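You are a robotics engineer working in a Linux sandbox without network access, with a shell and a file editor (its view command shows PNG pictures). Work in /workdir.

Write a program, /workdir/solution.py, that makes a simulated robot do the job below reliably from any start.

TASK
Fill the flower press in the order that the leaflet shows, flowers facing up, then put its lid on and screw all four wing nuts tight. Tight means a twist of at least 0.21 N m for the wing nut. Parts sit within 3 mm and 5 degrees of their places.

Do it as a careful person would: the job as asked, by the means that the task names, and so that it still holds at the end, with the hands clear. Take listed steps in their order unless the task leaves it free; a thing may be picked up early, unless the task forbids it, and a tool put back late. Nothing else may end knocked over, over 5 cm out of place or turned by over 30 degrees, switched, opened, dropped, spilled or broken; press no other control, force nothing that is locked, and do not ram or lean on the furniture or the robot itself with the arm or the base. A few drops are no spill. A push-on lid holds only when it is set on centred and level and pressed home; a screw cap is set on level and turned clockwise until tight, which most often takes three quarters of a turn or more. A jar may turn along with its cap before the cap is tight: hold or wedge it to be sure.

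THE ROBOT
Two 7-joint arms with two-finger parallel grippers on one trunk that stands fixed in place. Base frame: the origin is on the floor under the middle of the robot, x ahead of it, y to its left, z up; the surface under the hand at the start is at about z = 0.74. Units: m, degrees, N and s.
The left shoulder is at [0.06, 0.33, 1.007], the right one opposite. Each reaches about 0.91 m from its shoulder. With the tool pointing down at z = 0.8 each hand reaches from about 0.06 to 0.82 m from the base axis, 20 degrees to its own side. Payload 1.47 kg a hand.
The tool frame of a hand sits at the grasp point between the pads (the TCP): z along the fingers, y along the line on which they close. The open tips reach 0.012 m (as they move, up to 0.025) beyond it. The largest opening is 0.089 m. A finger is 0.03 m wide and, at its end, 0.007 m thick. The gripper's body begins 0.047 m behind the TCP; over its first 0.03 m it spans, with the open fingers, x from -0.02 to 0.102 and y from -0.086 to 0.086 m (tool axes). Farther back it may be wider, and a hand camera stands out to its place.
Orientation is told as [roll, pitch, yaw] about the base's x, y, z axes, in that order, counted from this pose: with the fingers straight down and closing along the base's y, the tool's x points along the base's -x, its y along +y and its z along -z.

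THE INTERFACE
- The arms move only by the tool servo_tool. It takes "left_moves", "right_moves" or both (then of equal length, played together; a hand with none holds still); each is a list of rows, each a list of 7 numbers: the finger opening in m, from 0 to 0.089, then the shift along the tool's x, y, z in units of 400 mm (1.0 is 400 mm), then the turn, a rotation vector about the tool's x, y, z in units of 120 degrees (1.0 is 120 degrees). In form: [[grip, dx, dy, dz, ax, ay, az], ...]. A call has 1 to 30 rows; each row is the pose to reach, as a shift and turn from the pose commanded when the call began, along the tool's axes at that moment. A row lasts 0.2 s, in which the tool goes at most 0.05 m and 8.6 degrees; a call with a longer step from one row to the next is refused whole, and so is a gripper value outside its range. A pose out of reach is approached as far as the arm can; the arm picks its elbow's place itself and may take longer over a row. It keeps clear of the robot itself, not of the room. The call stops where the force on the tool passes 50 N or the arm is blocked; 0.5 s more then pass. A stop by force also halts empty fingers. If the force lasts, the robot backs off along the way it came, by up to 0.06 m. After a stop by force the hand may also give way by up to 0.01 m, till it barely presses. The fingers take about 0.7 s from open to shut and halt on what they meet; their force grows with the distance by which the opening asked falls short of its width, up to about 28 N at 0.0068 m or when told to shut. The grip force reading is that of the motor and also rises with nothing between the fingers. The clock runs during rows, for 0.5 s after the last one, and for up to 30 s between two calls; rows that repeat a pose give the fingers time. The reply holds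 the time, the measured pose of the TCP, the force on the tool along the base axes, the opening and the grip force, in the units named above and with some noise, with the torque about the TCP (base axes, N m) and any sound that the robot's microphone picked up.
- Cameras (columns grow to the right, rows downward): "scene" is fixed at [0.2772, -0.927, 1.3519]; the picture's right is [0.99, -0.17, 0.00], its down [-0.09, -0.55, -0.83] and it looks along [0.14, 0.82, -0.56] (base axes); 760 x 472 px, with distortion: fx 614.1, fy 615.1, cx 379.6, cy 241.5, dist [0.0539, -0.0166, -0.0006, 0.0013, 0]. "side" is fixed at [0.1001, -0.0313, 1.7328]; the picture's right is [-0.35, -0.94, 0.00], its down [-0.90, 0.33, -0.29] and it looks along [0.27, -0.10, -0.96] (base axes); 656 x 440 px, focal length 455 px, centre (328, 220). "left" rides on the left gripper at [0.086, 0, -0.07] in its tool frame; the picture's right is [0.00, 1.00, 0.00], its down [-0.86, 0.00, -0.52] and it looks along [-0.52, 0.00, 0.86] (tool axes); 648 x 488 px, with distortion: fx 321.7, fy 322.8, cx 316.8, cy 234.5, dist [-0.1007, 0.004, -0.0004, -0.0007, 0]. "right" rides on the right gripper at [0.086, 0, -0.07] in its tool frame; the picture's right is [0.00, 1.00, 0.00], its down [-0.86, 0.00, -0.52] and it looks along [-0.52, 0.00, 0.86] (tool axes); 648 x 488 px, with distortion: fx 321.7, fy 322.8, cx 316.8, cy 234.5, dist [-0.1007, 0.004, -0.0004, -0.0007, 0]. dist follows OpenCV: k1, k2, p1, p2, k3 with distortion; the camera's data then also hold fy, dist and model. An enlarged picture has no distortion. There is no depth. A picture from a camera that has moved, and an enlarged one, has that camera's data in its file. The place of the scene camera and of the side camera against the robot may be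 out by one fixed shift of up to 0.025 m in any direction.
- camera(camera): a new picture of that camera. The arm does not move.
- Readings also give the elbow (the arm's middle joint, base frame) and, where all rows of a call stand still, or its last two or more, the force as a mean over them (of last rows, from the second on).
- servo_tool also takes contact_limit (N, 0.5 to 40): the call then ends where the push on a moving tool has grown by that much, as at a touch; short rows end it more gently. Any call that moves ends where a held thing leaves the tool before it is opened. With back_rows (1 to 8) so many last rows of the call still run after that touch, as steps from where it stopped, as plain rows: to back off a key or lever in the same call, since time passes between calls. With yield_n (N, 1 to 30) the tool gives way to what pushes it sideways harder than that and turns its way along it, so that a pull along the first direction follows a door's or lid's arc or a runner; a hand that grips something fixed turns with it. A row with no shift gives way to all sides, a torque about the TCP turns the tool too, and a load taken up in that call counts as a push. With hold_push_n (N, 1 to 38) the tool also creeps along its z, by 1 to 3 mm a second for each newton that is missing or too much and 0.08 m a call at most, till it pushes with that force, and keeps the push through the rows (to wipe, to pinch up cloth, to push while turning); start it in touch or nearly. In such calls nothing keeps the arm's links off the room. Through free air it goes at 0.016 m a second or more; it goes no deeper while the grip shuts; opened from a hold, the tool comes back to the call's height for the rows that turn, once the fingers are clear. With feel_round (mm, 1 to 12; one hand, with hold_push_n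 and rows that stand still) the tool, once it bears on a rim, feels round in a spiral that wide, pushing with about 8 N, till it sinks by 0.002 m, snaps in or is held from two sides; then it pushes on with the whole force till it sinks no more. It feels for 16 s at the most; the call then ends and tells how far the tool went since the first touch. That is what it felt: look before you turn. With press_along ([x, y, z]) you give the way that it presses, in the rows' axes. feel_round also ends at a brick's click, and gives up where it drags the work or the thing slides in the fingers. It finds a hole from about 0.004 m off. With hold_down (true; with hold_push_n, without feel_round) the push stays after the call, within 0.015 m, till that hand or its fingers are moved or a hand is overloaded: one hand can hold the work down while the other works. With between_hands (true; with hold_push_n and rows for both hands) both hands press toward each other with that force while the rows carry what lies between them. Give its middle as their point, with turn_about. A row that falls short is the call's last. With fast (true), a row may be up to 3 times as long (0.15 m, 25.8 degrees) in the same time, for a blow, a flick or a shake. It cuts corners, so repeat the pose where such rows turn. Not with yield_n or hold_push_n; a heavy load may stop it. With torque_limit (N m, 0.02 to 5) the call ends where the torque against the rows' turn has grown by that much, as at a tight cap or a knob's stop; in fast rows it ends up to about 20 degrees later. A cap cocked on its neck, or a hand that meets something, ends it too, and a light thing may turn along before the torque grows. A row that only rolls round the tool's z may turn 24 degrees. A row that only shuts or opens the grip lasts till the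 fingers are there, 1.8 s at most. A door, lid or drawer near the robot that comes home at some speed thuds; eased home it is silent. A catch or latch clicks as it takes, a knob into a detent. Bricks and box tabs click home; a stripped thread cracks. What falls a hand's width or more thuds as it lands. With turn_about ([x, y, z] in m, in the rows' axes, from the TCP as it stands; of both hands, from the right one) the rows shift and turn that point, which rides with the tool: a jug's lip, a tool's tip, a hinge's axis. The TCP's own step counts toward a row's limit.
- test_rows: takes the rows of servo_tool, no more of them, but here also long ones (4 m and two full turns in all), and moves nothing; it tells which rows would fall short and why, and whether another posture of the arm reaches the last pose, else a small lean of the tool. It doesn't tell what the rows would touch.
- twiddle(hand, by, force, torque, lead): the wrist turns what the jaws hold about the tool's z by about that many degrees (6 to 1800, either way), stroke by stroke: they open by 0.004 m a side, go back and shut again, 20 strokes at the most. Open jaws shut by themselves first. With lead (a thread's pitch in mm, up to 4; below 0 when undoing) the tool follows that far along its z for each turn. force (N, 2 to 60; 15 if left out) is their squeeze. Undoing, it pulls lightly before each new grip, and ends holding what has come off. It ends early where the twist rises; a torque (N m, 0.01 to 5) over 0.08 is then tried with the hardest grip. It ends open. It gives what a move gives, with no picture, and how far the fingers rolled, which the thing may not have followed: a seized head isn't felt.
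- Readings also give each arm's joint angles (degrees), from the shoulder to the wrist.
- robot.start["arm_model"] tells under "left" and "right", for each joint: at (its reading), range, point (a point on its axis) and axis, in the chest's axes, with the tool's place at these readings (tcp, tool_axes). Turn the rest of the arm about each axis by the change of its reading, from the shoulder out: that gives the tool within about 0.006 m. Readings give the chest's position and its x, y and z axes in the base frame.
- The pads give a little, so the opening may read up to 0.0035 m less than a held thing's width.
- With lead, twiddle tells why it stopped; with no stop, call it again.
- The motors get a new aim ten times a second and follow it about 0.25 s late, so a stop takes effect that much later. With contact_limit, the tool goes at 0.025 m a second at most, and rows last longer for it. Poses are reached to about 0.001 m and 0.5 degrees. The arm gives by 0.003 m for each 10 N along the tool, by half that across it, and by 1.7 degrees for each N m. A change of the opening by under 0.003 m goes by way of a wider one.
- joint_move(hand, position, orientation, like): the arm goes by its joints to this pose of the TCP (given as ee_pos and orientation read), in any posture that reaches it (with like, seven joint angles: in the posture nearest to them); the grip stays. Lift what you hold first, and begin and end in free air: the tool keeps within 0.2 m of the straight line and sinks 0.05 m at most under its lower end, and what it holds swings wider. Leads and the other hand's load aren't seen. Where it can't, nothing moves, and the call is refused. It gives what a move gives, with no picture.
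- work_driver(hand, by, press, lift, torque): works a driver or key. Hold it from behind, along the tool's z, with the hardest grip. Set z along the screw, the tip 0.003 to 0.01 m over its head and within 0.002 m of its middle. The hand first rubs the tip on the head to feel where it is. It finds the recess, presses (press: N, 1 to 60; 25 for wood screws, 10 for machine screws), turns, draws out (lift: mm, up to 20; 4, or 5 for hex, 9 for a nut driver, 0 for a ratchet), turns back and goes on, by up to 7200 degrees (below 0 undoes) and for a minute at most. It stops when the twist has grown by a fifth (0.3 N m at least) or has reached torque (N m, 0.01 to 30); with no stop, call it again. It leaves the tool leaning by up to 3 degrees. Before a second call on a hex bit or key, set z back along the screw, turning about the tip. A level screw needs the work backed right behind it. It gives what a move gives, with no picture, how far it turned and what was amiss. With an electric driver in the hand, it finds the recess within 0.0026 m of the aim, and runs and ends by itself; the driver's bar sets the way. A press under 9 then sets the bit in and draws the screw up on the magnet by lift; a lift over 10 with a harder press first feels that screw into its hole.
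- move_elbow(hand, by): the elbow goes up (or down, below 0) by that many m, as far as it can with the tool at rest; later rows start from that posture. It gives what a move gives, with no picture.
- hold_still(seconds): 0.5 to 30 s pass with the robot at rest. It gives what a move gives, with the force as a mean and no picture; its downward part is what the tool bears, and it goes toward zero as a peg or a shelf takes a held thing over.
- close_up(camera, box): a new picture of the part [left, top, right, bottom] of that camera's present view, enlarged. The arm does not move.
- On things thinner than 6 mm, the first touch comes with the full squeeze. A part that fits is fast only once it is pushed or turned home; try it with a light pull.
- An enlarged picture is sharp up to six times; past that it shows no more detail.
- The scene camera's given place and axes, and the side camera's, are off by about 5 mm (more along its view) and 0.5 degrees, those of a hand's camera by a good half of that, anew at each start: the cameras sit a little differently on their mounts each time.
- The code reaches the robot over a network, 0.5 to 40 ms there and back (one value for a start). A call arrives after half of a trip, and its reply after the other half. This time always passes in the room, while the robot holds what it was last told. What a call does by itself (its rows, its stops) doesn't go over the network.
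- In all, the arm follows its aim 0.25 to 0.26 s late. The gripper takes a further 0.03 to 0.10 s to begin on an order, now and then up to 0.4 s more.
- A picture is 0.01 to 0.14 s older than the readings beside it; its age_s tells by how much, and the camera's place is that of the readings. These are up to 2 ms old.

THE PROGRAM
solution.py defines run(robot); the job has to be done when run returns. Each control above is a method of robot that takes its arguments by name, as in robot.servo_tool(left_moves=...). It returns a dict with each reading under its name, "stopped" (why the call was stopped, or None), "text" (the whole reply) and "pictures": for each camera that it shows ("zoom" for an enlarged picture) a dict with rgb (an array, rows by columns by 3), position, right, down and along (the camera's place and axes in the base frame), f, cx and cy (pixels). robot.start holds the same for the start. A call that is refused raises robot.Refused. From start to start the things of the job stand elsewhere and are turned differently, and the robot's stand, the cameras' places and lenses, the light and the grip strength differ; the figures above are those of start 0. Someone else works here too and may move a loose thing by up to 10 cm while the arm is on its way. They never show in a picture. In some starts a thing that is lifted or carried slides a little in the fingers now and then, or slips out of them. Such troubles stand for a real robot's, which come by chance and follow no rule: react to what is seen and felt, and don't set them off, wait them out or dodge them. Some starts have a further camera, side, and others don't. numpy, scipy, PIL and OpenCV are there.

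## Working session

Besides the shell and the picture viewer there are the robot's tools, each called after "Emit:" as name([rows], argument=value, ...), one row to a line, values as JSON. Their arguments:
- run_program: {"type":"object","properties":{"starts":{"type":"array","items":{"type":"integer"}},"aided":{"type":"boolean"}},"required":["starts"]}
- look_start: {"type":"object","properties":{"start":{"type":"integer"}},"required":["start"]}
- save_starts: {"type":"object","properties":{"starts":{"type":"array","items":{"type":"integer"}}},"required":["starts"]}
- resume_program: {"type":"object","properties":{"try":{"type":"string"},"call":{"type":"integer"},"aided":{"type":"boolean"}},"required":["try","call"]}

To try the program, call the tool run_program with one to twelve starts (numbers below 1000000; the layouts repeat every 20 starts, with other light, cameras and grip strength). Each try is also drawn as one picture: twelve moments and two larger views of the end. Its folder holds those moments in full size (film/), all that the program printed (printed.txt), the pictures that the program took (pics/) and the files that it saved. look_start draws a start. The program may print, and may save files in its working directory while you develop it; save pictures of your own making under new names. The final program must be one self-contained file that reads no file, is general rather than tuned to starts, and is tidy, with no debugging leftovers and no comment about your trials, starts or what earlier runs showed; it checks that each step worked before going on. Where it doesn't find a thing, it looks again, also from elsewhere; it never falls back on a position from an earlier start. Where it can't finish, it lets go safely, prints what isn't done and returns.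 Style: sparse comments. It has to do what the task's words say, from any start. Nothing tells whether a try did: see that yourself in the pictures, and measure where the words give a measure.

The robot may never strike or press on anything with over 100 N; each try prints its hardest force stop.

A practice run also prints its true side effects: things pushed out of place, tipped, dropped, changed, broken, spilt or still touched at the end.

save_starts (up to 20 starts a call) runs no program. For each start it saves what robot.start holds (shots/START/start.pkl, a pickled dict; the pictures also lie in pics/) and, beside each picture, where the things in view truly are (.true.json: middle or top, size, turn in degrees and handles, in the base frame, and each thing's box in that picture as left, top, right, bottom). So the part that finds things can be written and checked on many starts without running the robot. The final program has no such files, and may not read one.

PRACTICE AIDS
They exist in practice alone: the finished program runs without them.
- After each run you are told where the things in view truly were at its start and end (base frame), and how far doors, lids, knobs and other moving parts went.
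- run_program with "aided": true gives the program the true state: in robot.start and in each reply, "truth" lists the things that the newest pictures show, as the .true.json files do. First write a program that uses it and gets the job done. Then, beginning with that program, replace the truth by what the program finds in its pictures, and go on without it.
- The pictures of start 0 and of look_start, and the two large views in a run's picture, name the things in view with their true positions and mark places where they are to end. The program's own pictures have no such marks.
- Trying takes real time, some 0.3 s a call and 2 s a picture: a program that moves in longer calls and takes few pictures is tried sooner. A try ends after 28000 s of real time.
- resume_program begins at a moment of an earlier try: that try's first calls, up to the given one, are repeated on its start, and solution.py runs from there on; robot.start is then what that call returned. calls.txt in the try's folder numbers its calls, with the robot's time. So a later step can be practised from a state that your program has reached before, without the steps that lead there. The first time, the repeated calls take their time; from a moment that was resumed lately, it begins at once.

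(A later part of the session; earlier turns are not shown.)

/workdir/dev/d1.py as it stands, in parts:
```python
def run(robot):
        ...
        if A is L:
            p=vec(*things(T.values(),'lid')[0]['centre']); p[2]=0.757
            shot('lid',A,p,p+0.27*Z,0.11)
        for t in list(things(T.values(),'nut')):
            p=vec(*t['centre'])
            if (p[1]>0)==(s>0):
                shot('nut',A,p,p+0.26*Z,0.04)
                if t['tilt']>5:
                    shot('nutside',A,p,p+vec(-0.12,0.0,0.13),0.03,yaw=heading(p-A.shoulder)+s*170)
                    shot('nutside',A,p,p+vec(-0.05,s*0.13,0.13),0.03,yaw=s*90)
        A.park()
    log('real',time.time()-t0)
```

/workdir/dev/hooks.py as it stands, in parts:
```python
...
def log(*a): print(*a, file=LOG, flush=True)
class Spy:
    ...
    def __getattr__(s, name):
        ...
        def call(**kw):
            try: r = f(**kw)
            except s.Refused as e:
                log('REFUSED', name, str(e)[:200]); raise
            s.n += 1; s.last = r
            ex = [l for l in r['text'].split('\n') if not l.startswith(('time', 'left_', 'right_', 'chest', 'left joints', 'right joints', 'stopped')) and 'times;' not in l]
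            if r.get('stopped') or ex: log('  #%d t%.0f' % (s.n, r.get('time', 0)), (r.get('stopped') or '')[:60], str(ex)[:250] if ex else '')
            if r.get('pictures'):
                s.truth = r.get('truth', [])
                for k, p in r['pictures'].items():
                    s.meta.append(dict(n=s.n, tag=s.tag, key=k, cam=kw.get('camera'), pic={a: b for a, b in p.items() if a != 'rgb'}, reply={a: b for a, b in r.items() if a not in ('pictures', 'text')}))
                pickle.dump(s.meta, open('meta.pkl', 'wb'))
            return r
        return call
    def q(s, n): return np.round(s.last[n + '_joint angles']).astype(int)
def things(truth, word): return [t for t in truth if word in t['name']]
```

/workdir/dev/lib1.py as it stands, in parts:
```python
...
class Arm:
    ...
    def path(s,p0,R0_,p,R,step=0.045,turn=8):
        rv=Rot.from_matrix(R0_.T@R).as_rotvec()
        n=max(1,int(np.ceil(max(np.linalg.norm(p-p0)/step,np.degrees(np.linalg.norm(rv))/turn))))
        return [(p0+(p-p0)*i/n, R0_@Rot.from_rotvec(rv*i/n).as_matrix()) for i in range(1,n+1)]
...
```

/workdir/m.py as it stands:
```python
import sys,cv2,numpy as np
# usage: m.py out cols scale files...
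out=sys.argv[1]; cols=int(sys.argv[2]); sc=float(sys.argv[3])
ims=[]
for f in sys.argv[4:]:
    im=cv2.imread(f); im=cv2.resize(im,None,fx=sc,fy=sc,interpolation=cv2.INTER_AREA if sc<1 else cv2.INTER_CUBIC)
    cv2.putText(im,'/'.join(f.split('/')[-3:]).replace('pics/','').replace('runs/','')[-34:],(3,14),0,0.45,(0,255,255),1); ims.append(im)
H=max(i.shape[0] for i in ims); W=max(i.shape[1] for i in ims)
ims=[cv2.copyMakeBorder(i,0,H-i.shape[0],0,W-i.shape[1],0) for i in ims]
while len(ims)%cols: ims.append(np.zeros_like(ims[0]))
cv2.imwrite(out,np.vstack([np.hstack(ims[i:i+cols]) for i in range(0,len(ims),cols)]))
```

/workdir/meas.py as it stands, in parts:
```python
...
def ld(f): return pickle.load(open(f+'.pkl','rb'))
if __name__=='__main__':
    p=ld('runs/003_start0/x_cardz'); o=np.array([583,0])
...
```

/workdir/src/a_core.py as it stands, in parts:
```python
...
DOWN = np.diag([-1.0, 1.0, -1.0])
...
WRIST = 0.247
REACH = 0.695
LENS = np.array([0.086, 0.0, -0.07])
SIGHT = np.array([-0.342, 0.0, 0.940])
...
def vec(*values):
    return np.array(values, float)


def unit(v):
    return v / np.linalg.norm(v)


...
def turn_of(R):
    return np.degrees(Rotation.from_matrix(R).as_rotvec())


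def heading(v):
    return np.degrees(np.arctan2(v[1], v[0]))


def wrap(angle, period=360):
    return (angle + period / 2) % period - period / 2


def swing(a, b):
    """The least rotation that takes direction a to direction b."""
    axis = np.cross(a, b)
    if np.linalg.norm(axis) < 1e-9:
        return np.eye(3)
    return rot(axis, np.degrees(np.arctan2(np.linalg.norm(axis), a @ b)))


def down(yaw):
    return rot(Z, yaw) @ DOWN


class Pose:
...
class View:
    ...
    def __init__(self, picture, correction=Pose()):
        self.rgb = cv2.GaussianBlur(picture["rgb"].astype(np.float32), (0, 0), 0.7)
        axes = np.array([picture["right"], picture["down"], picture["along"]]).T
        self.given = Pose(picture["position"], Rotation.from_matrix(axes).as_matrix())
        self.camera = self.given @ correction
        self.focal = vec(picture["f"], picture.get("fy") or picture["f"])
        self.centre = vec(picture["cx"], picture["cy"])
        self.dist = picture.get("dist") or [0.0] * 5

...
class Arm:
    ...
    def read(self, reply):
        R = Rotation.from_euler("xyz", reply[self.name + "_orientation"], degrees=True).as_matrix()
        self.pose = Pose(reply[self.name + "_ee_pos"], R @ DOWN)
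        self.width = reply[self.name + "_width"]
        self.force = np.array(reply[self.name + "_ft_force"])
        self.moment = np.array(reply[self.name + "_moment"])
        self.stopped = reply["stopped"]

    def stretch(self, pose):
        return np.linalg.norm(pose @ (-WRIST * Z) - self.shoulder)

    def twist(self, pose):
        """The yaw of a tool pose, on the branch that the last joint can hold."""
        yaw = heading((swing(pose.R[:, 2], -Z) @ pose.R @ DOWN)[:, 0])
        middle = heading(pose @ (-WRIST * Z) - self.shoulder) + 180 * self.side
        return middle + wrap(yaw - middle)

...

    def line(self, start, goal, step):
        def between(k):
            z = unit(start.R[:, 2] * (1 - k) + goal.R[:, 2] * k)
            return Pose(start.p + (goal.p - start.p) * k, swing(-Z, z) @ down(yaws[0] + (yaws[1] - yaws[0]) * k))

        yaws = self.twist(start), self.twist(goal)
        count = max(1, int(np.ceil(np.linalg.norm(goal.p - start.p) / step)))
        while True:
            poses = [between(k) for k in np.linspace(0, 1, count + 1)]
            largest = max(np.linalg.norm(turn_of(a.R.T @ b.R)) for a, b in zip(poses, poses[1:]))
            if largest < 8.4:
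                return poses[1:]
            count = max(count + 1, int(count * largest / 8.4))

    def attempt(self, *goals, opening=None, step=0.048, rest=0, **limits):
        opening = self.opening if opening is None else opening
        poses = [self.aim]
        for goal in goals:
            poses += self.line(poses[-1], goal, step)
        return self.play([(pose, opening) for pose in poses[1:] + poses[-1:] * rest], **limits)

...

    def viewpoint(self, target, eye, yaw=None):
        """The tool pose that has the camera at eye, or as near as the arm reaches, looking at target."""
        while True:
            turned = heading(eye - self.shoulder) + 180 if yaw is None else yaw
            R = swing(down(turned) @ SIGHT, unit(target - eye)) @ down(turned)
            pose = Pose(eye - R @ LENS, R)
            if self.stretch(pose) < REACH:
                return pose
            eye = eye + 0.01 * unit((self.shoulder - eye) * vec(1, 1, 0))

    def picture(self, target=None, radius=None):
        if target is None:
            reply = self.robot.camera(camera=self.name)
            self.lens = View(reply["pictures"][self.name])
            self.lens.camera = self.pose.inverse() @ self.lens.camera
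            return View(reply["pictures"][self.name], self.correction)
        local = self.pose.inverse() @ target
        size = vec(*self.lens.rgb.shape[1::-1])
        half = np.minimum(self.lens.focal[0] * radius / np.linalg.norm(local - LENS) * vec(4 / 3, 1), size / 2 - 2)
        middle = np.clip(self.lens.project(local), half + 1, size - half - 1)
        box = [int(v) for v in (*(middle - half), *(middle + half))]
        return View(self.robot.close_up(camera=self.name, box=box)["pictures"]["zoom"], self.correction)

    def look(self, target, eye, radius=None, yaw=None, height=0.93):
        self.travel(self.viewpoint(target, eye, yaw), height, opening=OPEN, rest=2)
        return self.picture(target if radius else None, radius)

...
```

```bash
cd /workdir && python3 - <<'E'
s=open('src/a_core.py').read()
s=s.replace('''picture.get("fy") or picture["f"])''','''picture.get("fy", picture["f"]))''').replace('''picture.get("dist") or [0.0] * 5''','''picture.get("dist", np.zeros(5))''')
s=s.replace('''        self.stopped = reply["stopped"]
''','''        self.last_joint = reply[self.name + "_joint angles"][-1]
        self.stopped = reply["stopped"]
''')
s=s.replace('''    def twist(self, pose):
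        """The yaw of a tool pose, on the branch that the last joint can hold."""
        yaw = heading((swing(pose.R[:, 2], -Z) @ pose.R @ DOWN)[:, 0])
        middle = heading(pose @ (-WRIST * Z) - self.shoulder) + 180 * self.side
''','''    def twist(self, pose, last_joint=0.0):
        """The yaw of a tool pose, counted so that the last joint stands nearest to this angle."""
        yaw = heading((swing(pose.R[:, 2], -Z) @ pose.R @ DOWN)[:, 0])
        middle = heading(pose @ (-WRIST * Z) - self.shoulder) + (180 + last_joint) * self.side
''')
s=s.replace('''    def line(self, start, goal, step):
        def between(k):
            z = unit(start.R[:, 2] * (1 - k) + goal.R[:, 2] * k)
            return Pose(start.p + (goal.p - start.p) * k, swing(-Z, z) @ down(yaws[0] + (yaws[1] - yaws[0]) * k))

        yaws = self.twist(start), self.twist(goal)
        count''','''    @staticmethod
    def line(start, goal, turn, step):
        def between(k):
            z = unit(start.R[:, 2] * (1 - k) + goal.R[:, 2] * k)
            return Pose(start.p + (goal.p - start.p) * k, swing(-Z, z) @ down(turn[0] + (turn[1] - turn[0]) * k))

        count''')
s=s.replace('''        poses = [self.aim]
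        for goal in goals:
            poses += self.line(poses[-1], goal, step)
''','''        poses, yaw = [self.aim], self.twist(self.aim, self.last_joint)
        for goal in goals:
            turn = self.twist(goal) - yaw
            turn = wrap(turn) if abs(wrap(turn)) < 6 else turn
            poses += self.line(poses[-1], goal, (yaw, yaw + turn), step)
            yaw += turn
''')
open('src/a_core.py','w').write(s)
E
cat > mock.py <<'E'
import pickle,sys,json,glob,numpy as np,os,runpy
from scipy.spatial.transform import Rotation as Rot
D=np.diag([-1.,1,-1])
class Refused(Exception): pass
class Mock:
    Refused=Refused
    def __init__(s,k):
        s.start=pickle.load(open(f'/workdir/shots/{k}/start.pkl','rb')); s.t=0
        th={}
        for f in glob.glob(f'/workdir/shots/{k}/pics/*.true.json'):
            for t in json.load(open(f))['things']: th[(t['name'],tuple(t['centre']))]=t
        s.start['truth']=list(th.values()); s.st={}
        for n in ('left','right'): s.st[n]=[np.array(s.start[n+'_ee_pos']),D.copy(),0.089,s.start[n+'_joint angles'][-1]]
    def reply(s,pics=None):
        r=dict(s.start); r['time']=s.t; r['pictures']=pics or {}; r['text']=''
        for n,(p,R,w,q7) in s.st.items():
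            r[n+'_ee_pos']=p; r[n+'_orientation']=Rot.from_matrix(R@D).as_euler('xyz',degrees=True); r[n+'_width']=max(w,0.0028); r[n+'_joint angles']=[0]*6+[q7]
        return r
    def servo_tool(s,**kw):
        for n in s.st:
            rows=kw.get(n+'_moves')
            if rows:
                assert 1<=len(rows)<=30; p0,R0,_,q7=s.st[n]; p,R=p0,R0; sg=1 if n=='left' else -1
                az=lambda p,R: np.degrees(np.arctan2(*(p-0.247*R[:,2]-[0.06,0.33*sg,0])[1::-1]))
                for r in rows:
                    assert 0<=r[0]<=0.089
                    p1=p0+R0@np.array(r[1:4])*0.4; R1=R0@Rot.from_rotvec(np.radians(r[4:])*120).as_matrix()
                    rv=np.degrees(Rot.from_matrix(R.T@R1).as_rotvec())
                    assert np.linalg.norm(p1-p)<0.0501 and (np.linalg.norm(rv)<8.6 or (np.linalg.norm(rv[:2])<0.01 and abs(rv[2])<24)),(p1-p,rv)
                    q7-=sg*(rv[2]+az(p1,R1)-az(p,R)); p,R=p1,R1; s.t+=0.2
                s.st[n]=[p,R,r[0],q7]
        s.t+=0.5; return s.reply()
    def camera(s,camera): return s.reply({camera:s.start['pictures'][camera]})
    def close_up(s,camera,box):
        assert 0<=box[0]<box[2]<=648 and 0<=box[1]<box[3]<=488,box
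        return s.reply({'zoom':s.start['pictures'][camera]})
    def hold_still(s,seconds): s.t+=seconds; return s.reply()
if __name__=='__main__':
    os.makedirs('/tmp/mock',exist_ok=True); os.chdir('/tmp/mock')
    for k in sys.argv[1:]: runpy.run_path('/workdir/solution.py')['run'](Mock(int(k)))
E
cat src/a_core.py dev/hooks.py dev/d1.py > solution.py; python3 mock.py 7 && cat /tmp/mock/log.txt
```

```text
  #1 t4  ['']
  #2 t8  ['']
  #3 t10  ['']
  #4 t11  ['']
  #5 t11  ['']
  #6 t11  ['']
  #7 t15  ['']
  #8 t17  ['']
  #9 t17  ['']
leaf right t 16.799999999999983 [ 0.5107 -0.0308  1.1128] [   0    0    0    0    0    0 -137] str 0.526
  #10 t19  ['']
  #11 t19  ['']
sheets right t 18.899999999999977 [ 0.3569 -0.2454  1.063 ] [   0    0    0    0    0    0 -161] str 0.405
  #12 t21  ['']
  #13 t21  ['']
cal right t 20.799999999999972 [ 0.4083 -0.0521  0.9774] [   0    0    0    0    0    0 -144] str 0.449
  #14 t24  ['']
  #15 t24  ['']
cal right t 23.899999999999963 [ 0.4832 -0.1692  0.9395] [   0    0    0    0    0    0 -104] str 0.449
  #16 t27  ['']
  #17 t27  ['']
cal right t 27.199999999999953 [ 0.4285 -0.0591  0.9218] [ 0  0  0  0  0  0 12] str 0.403
  #18 t30  ['']
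  #19 t30  ['']
cal right t 30.099999999999945 [0.4177 0.0612 0.9922] [ 0  0  0  0  0  0 96] str 0.604
  #20 t33  ['']
  #21 t33  ['']
over right t 32.59999999999994 [ 0.3784 -0.292   1.0591] [ 0  0  0  0  0  0 -2] str 0.359
  #22 t35  ['']
  #23 t35  ['']
nut right t 34.89999999999996 [ 0.5224 -0.093   0.9208] [ 0  0  0  0  0  0 -1] str 0.459
  #24 t38  ['']
  #25 t42  ['']
  #26 t43  ['']
  #27 t43  ['']
sheets left t 43.00000000000006 [0.3564 0.2539 1.0623] [   0    0    0    0    0    0 -178] str 0.405
  #28 t45  ['']
  #29 t45  ['']
cal left t 45.30000000000008 [ 0.4075 -0.0231  0.9774] [   0    0    0    0    0    0 -155] str 0.500
  #30 t48  ['']
  #31 t48  ['']
cal left t 48.40000000000012 [0.489  0.0973 0.9407] [   0    0    0    0    0    0 -115] str 0.470
  #32 t52  ['']
  #33 t52  ['']
cal left t 51.70000000000016 [ 0.4312 -0.0057  0.9218] [ 0  0  0  0  0  0 -2] str 0.443
  #34 t55  ['']
  #35 t55  ['']
cal left t 54.60000000000019 [ 0.4137 -0.1267  0.9929] [ 0  0  0  0  0  0 79] str 0.649
  #36 t57  ['']
  #37 t57  ['']
over left t 57.10000000000022 [0.3805 0.232  1.0592] [  0   0   0   0   0   0 -15] str 0.369
  #38 t59  ['']
  #39 t59  ['']
lid left t 58.80000000000024 [0.4481 0.1562 0.9318] [  0   0   0   0   0   0 -15] str 0.375
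  #40 t61  ['']
  #41 t61  ['']
nut left t 60.500000000000256 [0.31   0.182  0.9208] [  0   0   0   0   0   0 -15] str 0.253
  #42 t62  ['']
  #43 t62  ['']
nut left t 62.20000000000027 [0.3468 0.1232 0.9208] [  0   0   0   0   0   0 -14] str 0.306
  #44 t64  ['']
  #45 t64  ['']
nut left t 64.3000000000003 [0.2545 0.2391 0.9108] [  0   0   0   0   0   0 -15] str 0.188
  #46 t67  ['']
  #47 t67  ['']
nutside left t 67.40000000000033 [0.2185 0.2514 0.7764] [ 0  0  0  0  0  0 90] str 0.116
  #48 t72  ['']
  #49 t72  ['']
nutside left t 71.50000000000038 [0.2903 0.3215 0.7732] [   0    0    0    0    0    0 -132] str 0.309
  #50 t75  ['']
real 0.802556037902832
```

```bash
cd /workdir && python3 - <<'E'
s=open('src/a_core.py').read()
old=s[s.index('    def viewpoint'):s.index('    def picture')]
new='''    def viewpoint(self, target, eye, roll=None):
        """The tool pose that has the camera at eye, or as near as the arm reaches, looking at target.

        At roll 0 the camera is on the shoulder's side of the hand, at 180 on the far side."""
        while True:
            out = (eye - self.shoulder) * vec(1, 1, 0)
            turned = np.interp(np.linalg.norm(out), (0.3, 0.55), (60, 170)) if roll is None else roll
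            R = down(heading(out) + self.side * turned)
            R = swing(R @ SIGHT, unit(target - eye)) @ R
            pose = Pose(eye - R @ LENS, R)
            if self.stretch(pose) < REACH:
                return pose
            eye = eye - 0.01 * unit(out)

'''
s=s.replace(old,new).replace('radius=None, yaw=None, height','radius=None, roll=None, height').replace('self.viewpoint(target, eye, yaw)','self.viewpoint(target, eye, roll)')
open('src/a_core.py','w').write(s)
s=open('dev/d1.py').read()
import re
s=re.sub(r'yaw=az\+s\*(\d+)',r'roll=\1',s).replace('vec(-0.12,0.0,0.13),0.03,yaw=heading(p-A.shoulder)+s*170','vec(-0.14,0.0,0.22),0.03,roll=30').replace('vec(-0.05,s*0.13,0.13),0.03,yaw=s*90','vec(0.0,s*0.22,0.17),0.03,roll=90').replace('0.17,roll=30','0.17,roll=45')
open('dev/d1.py','w').write(s)
s=open('dev/hooks.py').read().replace("and 'times;' not in l]","and 'times;' not in l and l]"); open('dev/hooks.py','w').write(s)
E
cat src/a_core.py dev/hooks.py dev/d1.py > solution.py; python3 mock.py 7 && cat /tmp/mock/log.txt | sed 's/   0//g'
```

```text
leaf right t 16.999999999999982 [ 0.5104 -0.026   1.1123] [      -140] str 0.531
sheets right t 19.299999999999976 [ 0.3535 -0.2694  1.0626] [      -148] str 0.388
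cal right t 21.39999999999997 [ 0.4064 -0.0419  0.9773] [      -149] str 0.461
cal right t 25.09999999999996 [ 0.4713 -0.1711  0.9379] [  0 -90] str 0.420
cal right t 27.99999999999995 [ 0.4285 -0.0591  0.9218] [ 0  0  0  0  0  0 14] str 0.403
cal right t 30.699999999999942 [0.4119 0.0543 0.9933] [ 0  0  0  0  0  0 89] str 0.584
over right t 34.99999999999997 [ 0.4402 -0.3416  1.0622] [      -111] str 0.483
nut right t 37.5 [ 0.5277 -0.1014  0.9208] [  0 -17] str 0.462
sheets left t 44.500000000000085 [0.3522 0.2852 1.0634] [      -164] str 0.386
cal left t 46.80000000000011 [ 0.4046 -0.0337  0.9768] [      -164] str 0.514
cal left t 50.500000000000156 [0.4795 0.1001 0.9389] [      -106] str 0.445
cal left t 53.60000000000019 [ 0.4312 -0.0057  0.9218] [ 0  0  0  0  0  0 -3] str 0.443
cal left t 56.300000000000225 [ 0.4092 -0.1202  0.994 ] [ 0  0  0  0  0  0 71] str 0.632
over left t 60.400000000000276 [0.444  0.2711 1.0624] [      -122] str 0.482
lid left t 62.300000000000296 [0.4751 0.1842 0.9318] [  0 -73] str 0.415
nut left t 65.00000000000033 [0.3954 0.1967 0.9208] [      -136] str 0.421
nut left t 66.90000000000035 [0.4099 0.1443 0.9208] [      -109] str 0.416
nut left t 69.20000000000037 [0.3526 0.2476 0.9108] [      -155] str 0.388
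nutside left t 72.1000000000004 [0.2633 0.1997 0.9151] [      -164] str 0.259
nutside left t 78.50000000000048 [0.2798 0.3906 0.8178] [      -122] str 0.358
real 0.6195244789123535
```

Emit:
run_program(starts=[1,7,8], aided=true)

```text
start 1: the program crashed; ended at 9 s after 7 calls; force stops 0; side effects: none; picture: runs/012_start1/film.png
truly, at the start (base frame, m): corrugated card middle [0.51, 0.24, 0.808], turned -90.0 degrees; pansy blotter middle [0.664, -0.26, 0.808], turned -90.0 degrees; corrugated card middle [0.585, 0.24, 0.808], turned -90.0 degrees; fern blotter middle [0.589, -0.4, 0.808], turned -90.0 degrees; corrugated card middle [0.66, 0.24, 0.808], turned -90.0 degrees; marigold blotter middle [0.514, -0.275, 0.808], turned -90.0 degrees; flower press lid middle [0.65, 0.083, 0.76], turned -90.0 degrees; wing nut middle [0.54, 0.308, 0.756], turned -47.0 degrees; wing nut middle [0.759, 0.092, 0.756], turned -175.0 degrees; wing nut middle [0.731, -0.151, 0.756], turned 39.0 degrees; wing nut middle [0.515, 0.035, 0.756], turned -75.0 degrees; flower press base middle [0.63, -0.085, 0.768], turned -90.0 degrees; flower press drawing board middle [0.62, -0.085, 0.75], turned -90.0 degrees
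truly, at the end (base frame, m): corrugated card middle [0.51, 0.24, 0.808], turned -90.0 degrees; pansy blotter middle [0.664, -0.26, 0.808], turned -90.0 degrees; corrugated card middle [0.585, 0.24, 0.808], turned -90.0 degrees; fern blotter middle [0.589, -0.4, 0.808], turned -90.0 degrees; corrugated card middle [0.66, 0.24, 0.808], turned -90.0 degrees; marigold blotter middle [0.514, -0.275, 0.808], turned -90.0 degrees; flower press lid middle [0.65, 0.083, 0.76], turned -90.0 degrees; wing nut middle [0.54, 0.308, 0.756], turned -47.0 degrees; wing nut middle [0.759, 0.092, 0.756], turned -175.0 degrees; wing nut middle [0.731, -0.151, 0.756], turned 39.0 degrees; wing nut middle [0.515, 0.035, 0.756], turned -75.0 degrees; flower press base middle [0.63, -0.085, 0.768], turned -90.0 degrees; flower press drawing board middle [0.62, -0.085, 0.75], turned -90.0 degrees; flower press leaflet middle [0.921, -0.109, 0.873], turned -93.0 degrees
Traceback (most recent call last):
  File "solution.py", line 300, in run
    shot('leaf',A,C+vec(0.29,0,0.12),C+vec(-0.08,0,0.36),roll=30)
    ~~~~^^^^^^^^^^^^^^^^^^^^^^^^^^^^^^^^^^^^^^^^^^^^^^^^^^^^^^^^^
  File "solution.py", line 291, in shot
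    keep(); log(tag,A.name,'t',S.last['time'],A.pose.p,S.q(A.name),'str %.3f'%A.stretch(A.pose))
                               ~~~~~~^^^^^^^^
KeyError: 'time'

start 7: the program crashed; ended at 18 s after 9 calls; force stops 0; side effects: none; picture: runs/012_start7/film.png
truly, at the start (base frame, m): corrugated card middle [0.36, 0.29, 0.808], turned -90.0 degrees; pansy blotter middle [0.514, -0.21, 0.808], turned -90.0 degrees; corrugated card middle [0.435, 0.29, 0.808], turned -90.0 degrees; fern blotter middle [0.439, -0.35, 0.808], turned -90.0 degrees; corrugated card middle [0.51, 0.29, 0.808], turned -90.0 degrees; marigold blotter middle [0.364, -0.225, 0.808], turned -90.0 degrees; flower press lid middle [0.5, 0.133, 0.76], turned -90.0 degrees; wing nut middle [0.573, -0.067, 0.756], turned -81.0 degrees; wing nut middle [0.359, 0.153, 0.756], turned 71.0 degrees; wing nut middle [0.393, 0.09, 0.756], turned -135.0 degrees; wing nut middle [0.306, 0.215, 0.746], turned 96.0 degrees; flower press base middle [0.48, -0.035, 0.768], turned -90.0 degrees; flower press drawing board middle [0.47, -0.035, 0.75], turned -90.0 degrees; flower press leaflet middle [0.787, -0.02, 0.873], turned -84.0 degrees
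truly, at the end (base frame, m): corrugated card middle [0.36, 0.29, 0.808], turned -90.0 degrees; pansy blotter middle [0.514, -0.21, 0.808], turned -90.0 degrees; corrugated card middle [0.435, 0.29, 0.808], turned -90.0 degrees; fern blotter middle [0.439, -0.35, 0.808], turned -90.0 degrees; corrugated card middle [0.51, 0.29, 0.808], turned -90.0 degrees; marigold blotter middle [0.364, -0.225, 0.808], turned -90.0 degrees; flower press lid middle [0.5, 0.133, 0.76], turned -90.0 degrees; wing nut middle [0.573, -0.067, 0.756], turned -81.0 degrees; wing nut middle [0.359, 0.153, 0.756], turned 71.0 degrees; wing nut middle [0.393, 0.09, 0.756], turned -135.0 degrees; wing nut middle [0.306, 0.215, 0.746], turned 96.0 degrees; flower press base middle [0.48, -0.035, 0.768], turned -90.0 degrees; flower press drawing board middle [0.47, -0.035, 0.75], turned -90.0 degrees; flower press leaflet middle [0.787, -0.02, 0.873], turned -84.0 degrees
Traceback (most recent call last):
  File "solution.py", line 300, in run
    shot('leaf',A,C+vec(0.29,0,0.12),C+vec(-0.08,0,0.36),roll=30)
    ~~~~^^^^^^^^^^^^^^^^^^^^^^^^^^^^^^^^^^^^^^^^^^^^^^^^^^^^^^^^^
  File "solution.py", line 291, in shot
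    keep(); log(tag,A.name,'t',S.last['time'],A.pose.p,S.q(A.name),'str %.3f'%A.stretch(A.pose))
                               ~~~~~~^^^^^^^^
KeyError: 'time'

start 8: the program crashed; ended at 8 s after 7 calls; force stops 0; side effects: none; picture: runs/012_start8/film.png
truly, at the start (base frame, m): corrugated card middle [0.36, 0.19, 0.808], turned -90.0 degrees; pansy blotter middle [0.514, -0.31, 0.808], turned -90.0 degrees; corrugated card middle [0.435, 0.19, 0.808], turned -90.0 degrees; fern blotter middle [0.439, -0.45, 0.808], turned -90.0 degrees; corrugated card middle [0.51, 0.19, 0.808], turned -90.0 degrees; marigold blotter middle [0.364, -0.325, 0.808], turned -90.0 degrees; flower press lid middle [0.5, 0.033, 0.76], turned -90.0 degrees; wing nut middle [0.365, -0.01, 0.756], turned 85.0 degrees; wing nut middle [0.298, 0.085, 0.745], turned 101.0 degrees; wing nut middle [0.566, -0.272, 0.756], turned -139.0 degrees; wing nut middle [0.473, -0.52, 0.756], turned -65.0 degrees; flower press base middle [0.48, -0.135, 0.768], turned -90.0 degrees; flower press drawing board middle [0.47, -0.135, 0.75], turned -90.0 degrees; flower press leaflet middle [0.77, -0.085, 0.873], turned -95.0 degrees
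truly, at the end (base frame, m): corrugated card middle [0.36, 0.19, 0.808], turned -90.0 degrees; pansy blotter middle [0.514, -0.31, 0.808], turned -90.0 degrees; corrugated card middle [0.435, 0.19, 0.808], turned -90.0 degrees; fern blotter middle [0.439, -0.45, 0.808], turned -90.0 degrees; corrugated card middle [0.51, 0.19, 0.808], turned -90.0 degrees; marigold blotter middle [0.364, -0.325, 0.808], turned -90.0 degrees; flower press lid middle [0.5, 0.033, 0.76], turned -90.0 degrees; wing nut middle [0.365, -0.01, 0.756], turned 85.0 degrees; wing nut middle [0.298, 0.085, 0.745], turned 101.0 degrees; wing nut middle [0.566, -0.272, 0.756], turned -139.0 degrees; wing nut middle [0.473, -0.52, 0.756], turned -65.0 degrees; flower press base middle [0.48, -0.135, 0.768], turned -90.0 degrees; flower press drawing board middle [0.47, -0.135, 0.75], turned -90.0 degrees; flower press leaflet middle [0.77, -0.085, 0.873], turned -95.0 degrees
Traceback (most recent call last):
  File "solution.py", line 300, in run
    shot('leaf',A,C+vec(0.29,0,0.12),C+vec(-0.08,0,0.36),roll=30)
    ~~~~^^^^^^^^^^^^^^^^^^^^^^^^^^^^^^^^^^^^^^^^^^^^^^^^^^^^^^^^^
  File "solution.py", line 291, in shot
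    keep(); log(tag,A.name,'t',S.last['time'],A.pose.p,S.q(A.name),'str %.3f'%A.stretch(A.pose))
                               ~~~~~~^^^^^^^^
KeyError: 'time'
```

```bash
cd /workdir && python3 - <<'E'
s=open('dev/hooks.py').read()
s=s.replace("s.n += 1; s.last = r","s.n += 1; s.last = {**s.last, **r}").replace("for a, b in r.items() if a not in ('pictures', 'text')}","for a, b in s.last.items() if a not in ('pictures', 'text', 'arm_model')}, fresh='time' in r")
s=s.replace("if r.get('stopped') or ex: log('  #%d t%.0f' % (s.n, r.get('time', 0))","if name == 'close_up': ex = []\n            if r.get('stopped') or ex: log('  #%d t%.0f' % (s.n, s.last['time'])")
open('dev/hooks.py','w').write(s)
s=open('mock.py').read()
s=s.replace("return s.reply({'zoom':s.start['pictures'][camera]})","return dict(stopped=None,text='',truth=s.start['truth'],pictures={'zoom':s.start['pictures'][camera]})")
open('mock.py','w').write(s)
E
cat src/a_core.py dev/hooks.py dev/d1.py > solution.py; python3 mock.py 7 && tail -1 /tmp/mock/log.txt
```

```text
real 0.5464215278625488
```

Emit:
run_program(starts=[8], aided=true)

```text
start 8: the program ran to its end; ended at 77 s after 47 calls; force stops 0; side effects: none; picture: runs/013_start8/film.png
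truly, at the start (base frame, m): corrugated card middle [0.36, 0.19, 0.808], turned -90.0 degrees; pansy blotter middle [0.514, -0.31, 0.808], turned -90.0 degrees; corrugated card middle [0.435, 0.19, 0.808], turned -90.0 degrees; fern blotter middle [0.439, -0.45, 0.808], turned -90.0 degrees; corrugated card middle [0.51, 0.19, 0.808], turned -90.0 degrees; marigold blotter middle [0.364, -0.325, 0.808], turned -90.0 degrees; flower press lid middle [0.5, 0.033, 0.76], turned -90.0 degrees; wing nut middle [0.365, -0.01, 0.756], turned 85.0 degrees; wing nut middle [0.298, 0.085, 0.745], turned 101.0 degrees; wing nut middle [0.566, -0.272, 0.756], turned -139.0 degrees; wing nut middle [0.473, -0.52, 0.756], turned -65.0 degrees; flower press base middle [0.48, -0.135, 0.768], turned -90.0 degrees; flower press drawing board middle [0.47, -0.135, 0.75], turned -90.0 degrees; flower press leaflet middle [0.77, -0.085, 0.873], turned -95.0 degrees
truly, at the end (base frame, m): corrugated card middle [0.36, 0.19, 0.808], turned -90.0 degrees; pansy blotter middle [0.514, -0.31, 0.808], turned -90.0 degrees; corrugated card middle [0.435, 0.19, 0.808], turned -90.0 degrees; fern blotter middle [0.439, -0.45, 0.808], turned -90.0 degrees; corrugated card middle [0.51, 0.19, 0.808], turned -90.0 degrees; marigold blotter middle [0.364, -0.325, 0.808], turned -90.0 degrees; flower press lid middle [0.5, 0.033, 0.76], turned -90.0 degrees; wing nut middle [0.365, -0.01, 0.756], turned 85.0 degrees; wing nut middle [0.298, 0.085, 0.745], turned 101.0 degrees; wing nut middle [0.566, -0.272, 0.756], turned -139.0 degrees; wing nut middle [0.473, -0.52, 0.756], turned -65.0 degrees
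```

```bash
cd /workdir && cat runs/013_start8/log.txt; cat > ds.py <<'E'
import pickle,glob,cv2,numpy as np,os
def load(run):
    M=pickle.load(open(run+'/meta.pkl','rb'))
    for m in M:
        m['file']=run+'/pics/%03d_%s.png'%(m['n'],m['key'])
    return M
def pic(m):
    p=dict(m['pic']); p['rgb']=cv2.cvtColor(cv2.imread(m['file']),cv2.COLOR_BGR2RGB); return p
def sheet(ims,out,cols,scale=1.0,labels=None):
    o=[]
    for i,im in enumerate(ims):
        im=np.nan_to_num(np.asarray(im,np.float32)).clip(0,255).astype(np.uint8)
        if im.ndim==2: im=cv2.cvtColor(im,cv2.COLOR_GRAY2RGB)
        im=cv2.resize(im,None,fx=scale,fy=scale,interpolation=cv2.INTER_AREA if scale<1 else cv2.INTER_CUBIC)
        if labels: cv2.putText(im,str(labels[i]),(3,14),0,0.45,(255,255,0),1)
        o.append(im)
    H=max(i.shape[0] for i in o); W=max(i.shape[1] for i in o)
    o=[cv2.copyMakeBorder(i,0,H-i.shape[0]+2,0,W-i.shape[1]+2,0) for i in o]
    while len(o)%cols: o.append(np.zeros_like(o[0]))
    cv2.imwrite(out,np.vstack([np.hstack(o[i:i+cols]) for i in range(0,len(o),cols)])[...,::-1])
E
python3 - <<'E'
import sys; sys.path.insert(0,'/workdir'); sys.path.insert(0,'/workdir/src')
from ds import *; from a_core import *
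np.set_printoptions(precision=2,suppress=True,linewidth=200)
M=load('/workdir/runs/013_start8')
sheet([pic(m)['rgb'] for m in M],'/workdir/v/a.png',5,0.48,[m['tag']+str(m['n']) for m in M])
for m in M:
    n=m['cam']; r=m['reply']; R=Rotation.from_euler('xyz',r[n+'_orientation'],degrees=True).as_matrix()@DOWN
    p=m['pic']; d=np.array(p['position'])-r[n+'_ee_pos']-R@LENS
    C=np.array([p['right'],p['down'],p['along']]).T; N=np.array([[0,1,0],[-0.856,0,-0.517],[-0.517,0,0.856]]).T
    print(n[0],m['tag'],m['fresh'],'base',d*1000,'tool',R.T@d*1000,'rot',turn_of(C@(R@N).T),pic(m)['rgb'].shape[:2],round(p['f']))
E
```

```text
  #3 t3  ['taken']
  #4 t3  ['taken']
  #7 t8  ['taken']
leaf right t 8.4 [ 0.5099 -0.1355  1.1117] [  76  -28  -38  125  -48   54 -122] str 0.469
sheets right t 10.8 [ 0.3416 -0.3896  1.0584] [  46  -73  -38  143  -34   84 -115] str 0.372
cal right t 12.9 [ 0.4069 -0.1525  0.9791] [  84  -39  -48  141  -38   60 -127] str 0.397
cal right t 16.7 [ 0.4573 -0.271   0.9378] [ 70 -47 -76 143  -4  46 -80] str 0.401
cal right t 19.6 [ 0.4246 -0.1505  0.9222] [ 35 -21  -8 152 -15  30  24] str 0.356
cal right t 22.4 [ 0.4169 -0.0398  0.9912] [ 33   4  22 112 -34  79 109] str 0.522
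  #19 t27  ['taken']
over right t 26.6 [ 0.4257 -0.4411  1.0631] [ 50 -44 -58 120 -16  80 -79] str 0.485
nut right t 29.5 [ 0.3777 -0.065   0.9192] [ 84 -18 -50 141   7  44 -75] str 0.410
nut right t 32.7 [ 0.5191 -0.3037  0.9207] [ 53 -14 -53 140   1  32 -36] str 0.417
nut right t 35.2 [ 0.4218 -0.5479  0.9221] [ 32 -31 -68 140 -16  43 -51] str 0.412
sheets left t 42.1 [0.3578 0.1652 1.0641] [  73  -37  -27  131  -27   81 -121] str 0.434
cal left t 44.5 [ 0.4019 -0.1401  0.9768] [  84   20  -30   95   -5   63 -148] str 0.599
cal left t 48.2 [ 0.4884 -0.0024  0.9405] [  59   10  -35  119   59   55 -127] str 0.493
cal left t 51.4 [ 0.4355 -0.0987  0.9215] [ 94  14 -45 120  10  31   5] str 0.508
cal left t 54.2 [ 0.4043 -0.209   0.9944] [ 93  53 -54  54   9  89  76] str 0.694
  #38 t58  ['taken']
over left t 58.1 [0.4397 0.171  1.061 ] [100 -58 -58 122 -35  78 -42] str 0.477
lid left t 60.3 [0.464  0.0793 0.9327] [109 -33 -76 135 -40  40   6] str 0.428
nut left t 63.9 [0.3451 0.1151 0.9102] [116 -65 -75 134 -42  78 -78] str 0.417
nutside left t 67.2 [0.2488 0.0539 0.9095] [ 141  -47  -63  142  -56   86 -103] str 0.373
nutside left t 73.0 [0.303  0.2656 0.8123] [  50  -91 -115  154  -38   65  -99] str 0.329
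real 91.04379796981812[ WARN:0@0.496] global loadsave.cpp:275 findDecoder imread_('/workdir/runs/013_start8/pics/007_right.png'): can't open/read file: check file path/integrity
Traceback (most recent call last):
  File "<stdin>", line 5, in <module>
  File "/workdir/ds.py", line 8, in pic
    p=dict(m['pic']); p['rgb']=cv2.cvtColor(cv2.imread(m['file']),cv2.COLOR_BGR2RGB); return p
                               ~~~~~~~~~~~~^^^^^^^^^^^^^^^^^^^^^^^^^^^^^^^^^^^^^^^^^
cv2.error: OpenCV(4.12.0) /io/opencv/modules/imgproc/src/color.cpp:199: error: (-215:Assertion failed) !_src.empty() in function 'cvtColor'
```

View /workdir/v/a.png

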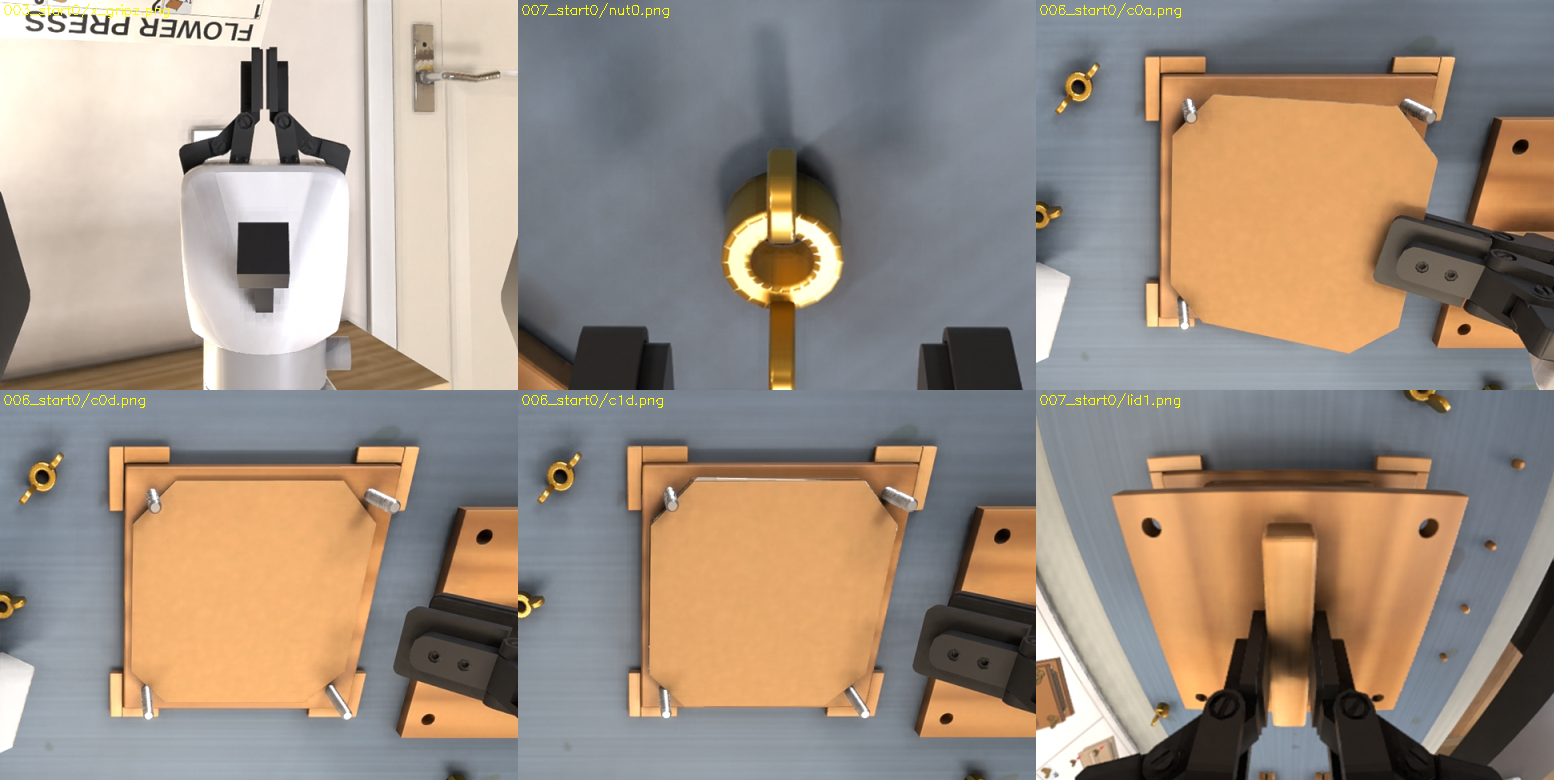

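```bash
cd /workdir && ls runs/013_start8/pics/*.png | xargs -n1 basename | tr '\n' ' '; python3 -c "
from ds import *
print([(m['n'],m['key']) for m in load('runs/013_start8')])"
```

```text
000_left.png 000_right.png 000_scene.png 000_side.png 003_left.png 004_right.png 008_right.png 010_zoom.png 013_zoom.png 015_zoom.png 018_zoom.png 020_zoom.png 023_right.png 025_zoom.png 028_zoom.png 030_zoom.png 034_zoom.png 036_zoom.png 039_zoom.png 041_zoom.png 044_zoom.png 046_left.png 049_zoom.png 051_zoom.png 054_zoom.png 057_zoom.png [(3, 'left'), (4, 'right'), (7, 'right'), (9, 'zoom'), (11, 'zoom'), (13, 'zoom'), (15, 'zoom'), (17, 'zoom'), (19, 'right'), (21, 'zoom'), (23, 'zoom'), (25, 'zoom'), (28, 'zoom'), (30, 'zoom'), (32, 'zoom'), (34, 'zoom'), (36, 'zoom'), (38, 'left'), (40, 'zoom'), (42, 'zoom'), (44, 'zoom'), (46, 'zoom')]
```

```bash
cd /workdir && python3 - <<'E'
s=open('ds.py').read()
s=s.replace("""    for m in M:
        m['file']=run+'/pics/%03d_%s.png'%(m['n'],m['key'])
""","""    F=sorted((f for f in glob.glob(run+'/pics/*.png') if not os.path.basename(f).startswith('000')),key=lambda f:int(os.path.basename(f).split('_')[0]))
    for m,f in zip(M,F[len(F)-len(M):]): m['file']=f
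""")
open('ds.py','w').write(s)
E
cat > t3.py <<'E'
import sys; sys.path.insert(0,'/workdir'); sys.path.insert(0,'/workdir/src')
from ds import *; from a_core import *
np.set_printoptions(precision=2,suppress=True,linewidth=200)
M=load('/workdir/runs/013_start8')
sheet([pic(m)['rgb'] for m in M],'/workdir/v/a.png',5,0.48,[m['tag']+str(m['n']) for m in M])
for m in M:
    n=m['cam']; r=m['reply']; R=Rotation.from_euler('xyz',r[n+'_orientation'],degrees=True).as_matrix()@DOWN
    p=m['pic']; d=np.array(p['position'])-r[n+'_ee_pos']-R@LENS
    C=np.array([p['right'],p['down'],p['along']]).T; N=np.array([[0,1,0],[-0.856,0,-0.517],[-0.517,0,0.856]]).T
    print(n[0],m['tag'],m['fresh'],'base',d*1000,'tool',R.T@d*1000,'rot',turn_of(C@(R@N).T),pic(m)['rgb'].shape[:2],round(p['f']))
E
python3 t3.py
```

```text
l survey False base [-0.61 -0.35 -0.4 ] tool [ 0.7  -0.12  0.4 ] rot [ 0.07  0.03 -0.01] (488, 648) 322
r survey False base [ 0.05 -0.56  0.5 ] tool [-0.15 -0.54 -0.5 ] rot [-0.    0.02 -0.06] (488, 648) 322
r leaf False base [ 0.3  -0.55  0.26] tool [-0.4  -0.55 -0.03] rot [0.07 0.01 0.02] (488, 648) 322
r sheets False base [-0.11 -0.19  0.65] tool [-0.1  -0.   -0.68] rot [ 0.07 -0.05 -0.01] (488, 648) 463
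r cal False base [-0.4  -0.52  0.23] tool [ 0.38 -0.46 -0.35] rot [ 0.02 -0.06 -0.07] (488, 648) 748
r cal False base [ 0.34 -0.06  0.41] tool [ 0.27  0.34 -0.3 ] rot [ 0.02 -0.    0.01] (488, 648) 730
r cal False base [ 0.46 -0.04  0.21] tool [ 0.48  0.15 -0.04] rot [0.02 0.01 0.01] (488, 648) 591
r cal False base [ 0.51 -0.59  0.29] tool [0.81 0.09 0.19] rot [ 0.05  0.03 -0.08] (488, 648) 813
r over False base [ 0.27 -0.21  0.6 ] tool [ 0.06  0.33 -0.6 ] rot [-0.   -0.   -0.05] (488, 648) 322
r nut False base [ 0.17 -0.25  0.31] tool [-0.16  0.1  -0.39] rot [0.01 0.02 0.02] (488, 648) 1540
r nut False base [ 0.22 -0.29  0.41] tool [ 0.15  0.37 -0.38] rot [ 0.09 -0.02 -0.03] (488, 648) 1552
r nut False base [0.42 0.01 0.71] tool [ 0.59  0.19 -0.54] rot [-0.04 -0.01 -0.02] (488, 648) 1559
l sheets False base [-0.56 -0.09 -0.44] tool [ 0.64 -0.07  0.32] rot [ 0.03 -0.04 -0.05] (488, 648) 464
l cal False base [-0.38 -0.05 -0.52] tool [ 0.41 -0.3   0.4 ] rot [ 0.07 -0.02 -0.05] (488, 648) 745
l cal False base [-0.39 -0.21 -0.31] tool [0.1  0.35 0.4 ] rot [ 0.02  0.   -0.04] (488, 648) 727
l cal False base [ 0.05 -0.41 -0.09] tool [0.25 0.29 0.19] rot [ 0.07  0.02 -0.  ] (488, 648) 589
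l cal False base [-0.22 -0.08 -0.24] tool [-0.32  0.02  0.09] rot [0.06 0.   0.04] (488, 648) 814
l over False base [-0.4  -0.79 -0.21] tool [0.7  0.35 0.46] rot [ 0.05 -0.04 -0.04] (488, 648) 322
l lid False base [ 0.01 -0.56 -0.29] tool [0.33 0.33 0.43] rot [ 0.01 -0.04 -0.02] (488, 648) 552
l nut False base [-0.16 -0.05 -0.09] tool [0.12 0.04 0.14] rot [ 0.03  0.03 -0.07] (488, 648) 1552
l nutside False base [-0.42 -0.38 -0.33] tool [ 0.19 -0.62  0.13] rot [-0.01 -0.01  0.  ] (488, 648) 2098
l nutside False base [-0.59 -0.54 -0.43] tool [-0.18  0.59  0.67] rot [ 0.06 -0.04  0.02] (488, 648) 2215
```

View /workdir/v/a.png

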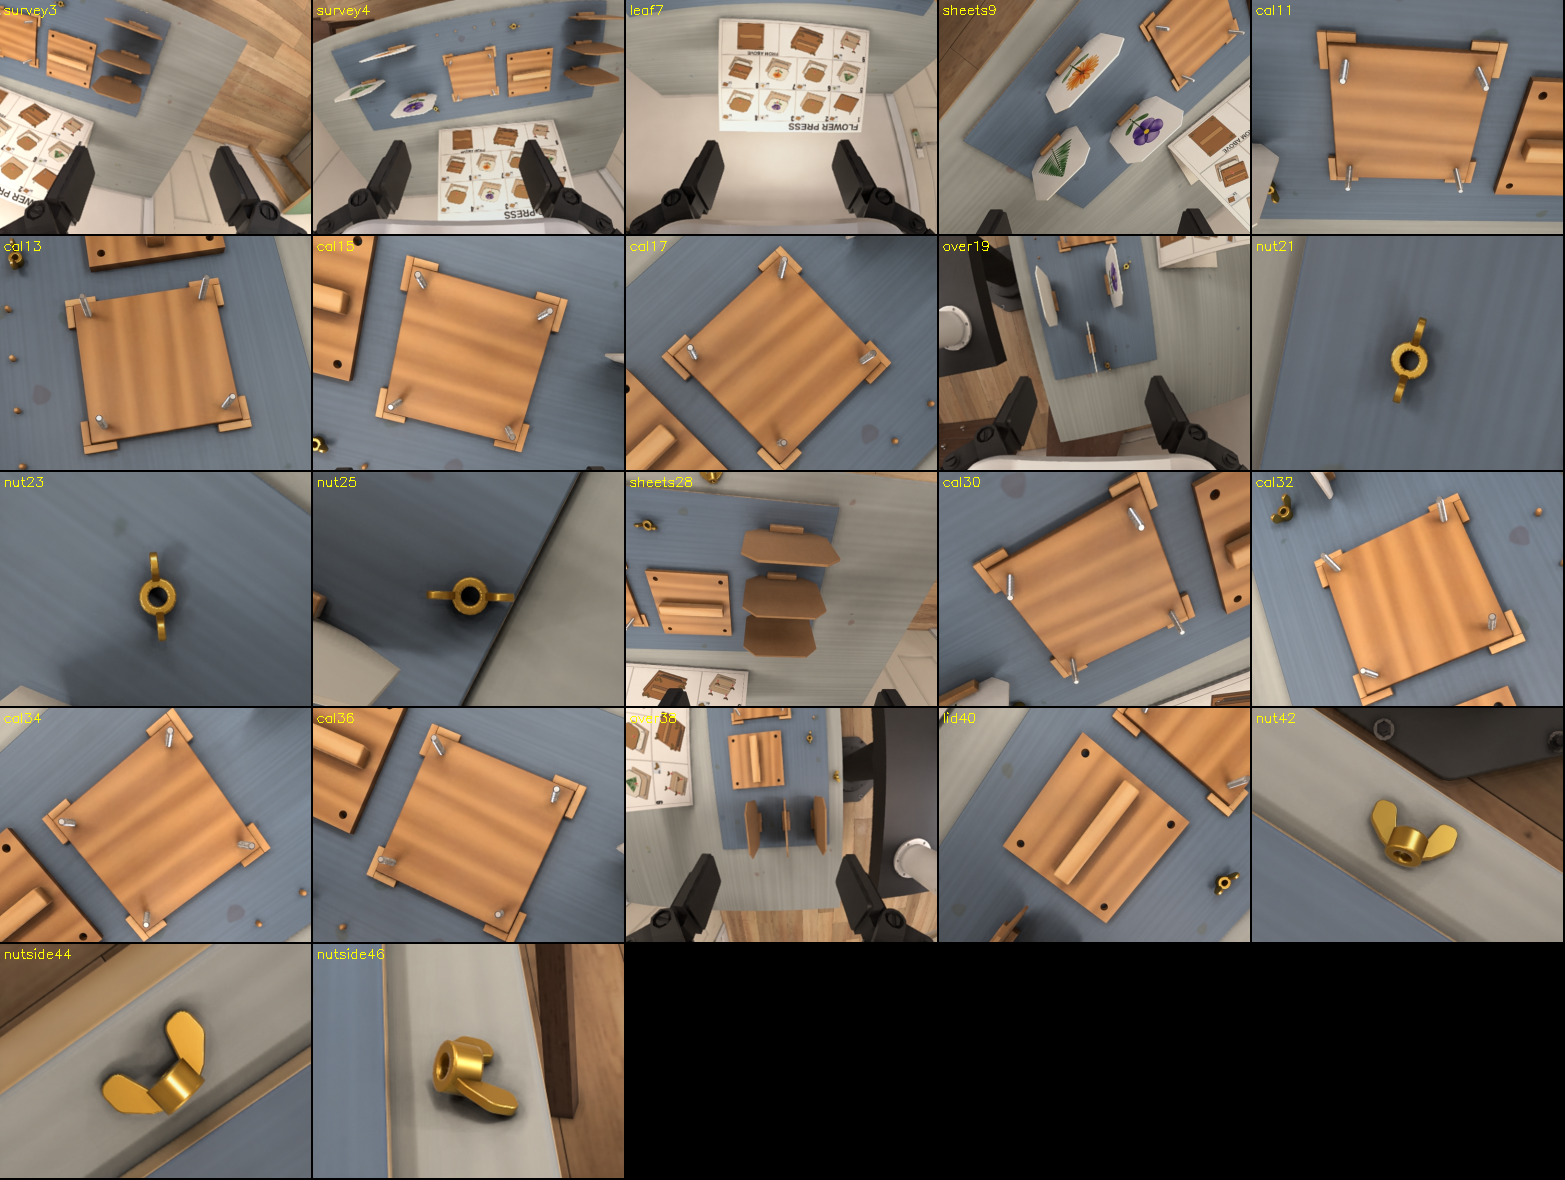

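```bash
cd /workdir && P=runs/013_start8/pics; python3 m.py v/a.png 2 1.0 $P/051_zoom.png $P/054_zoom.png $P/057_zoom.png $P/025_zoom.png
```

```text
(no output)
```

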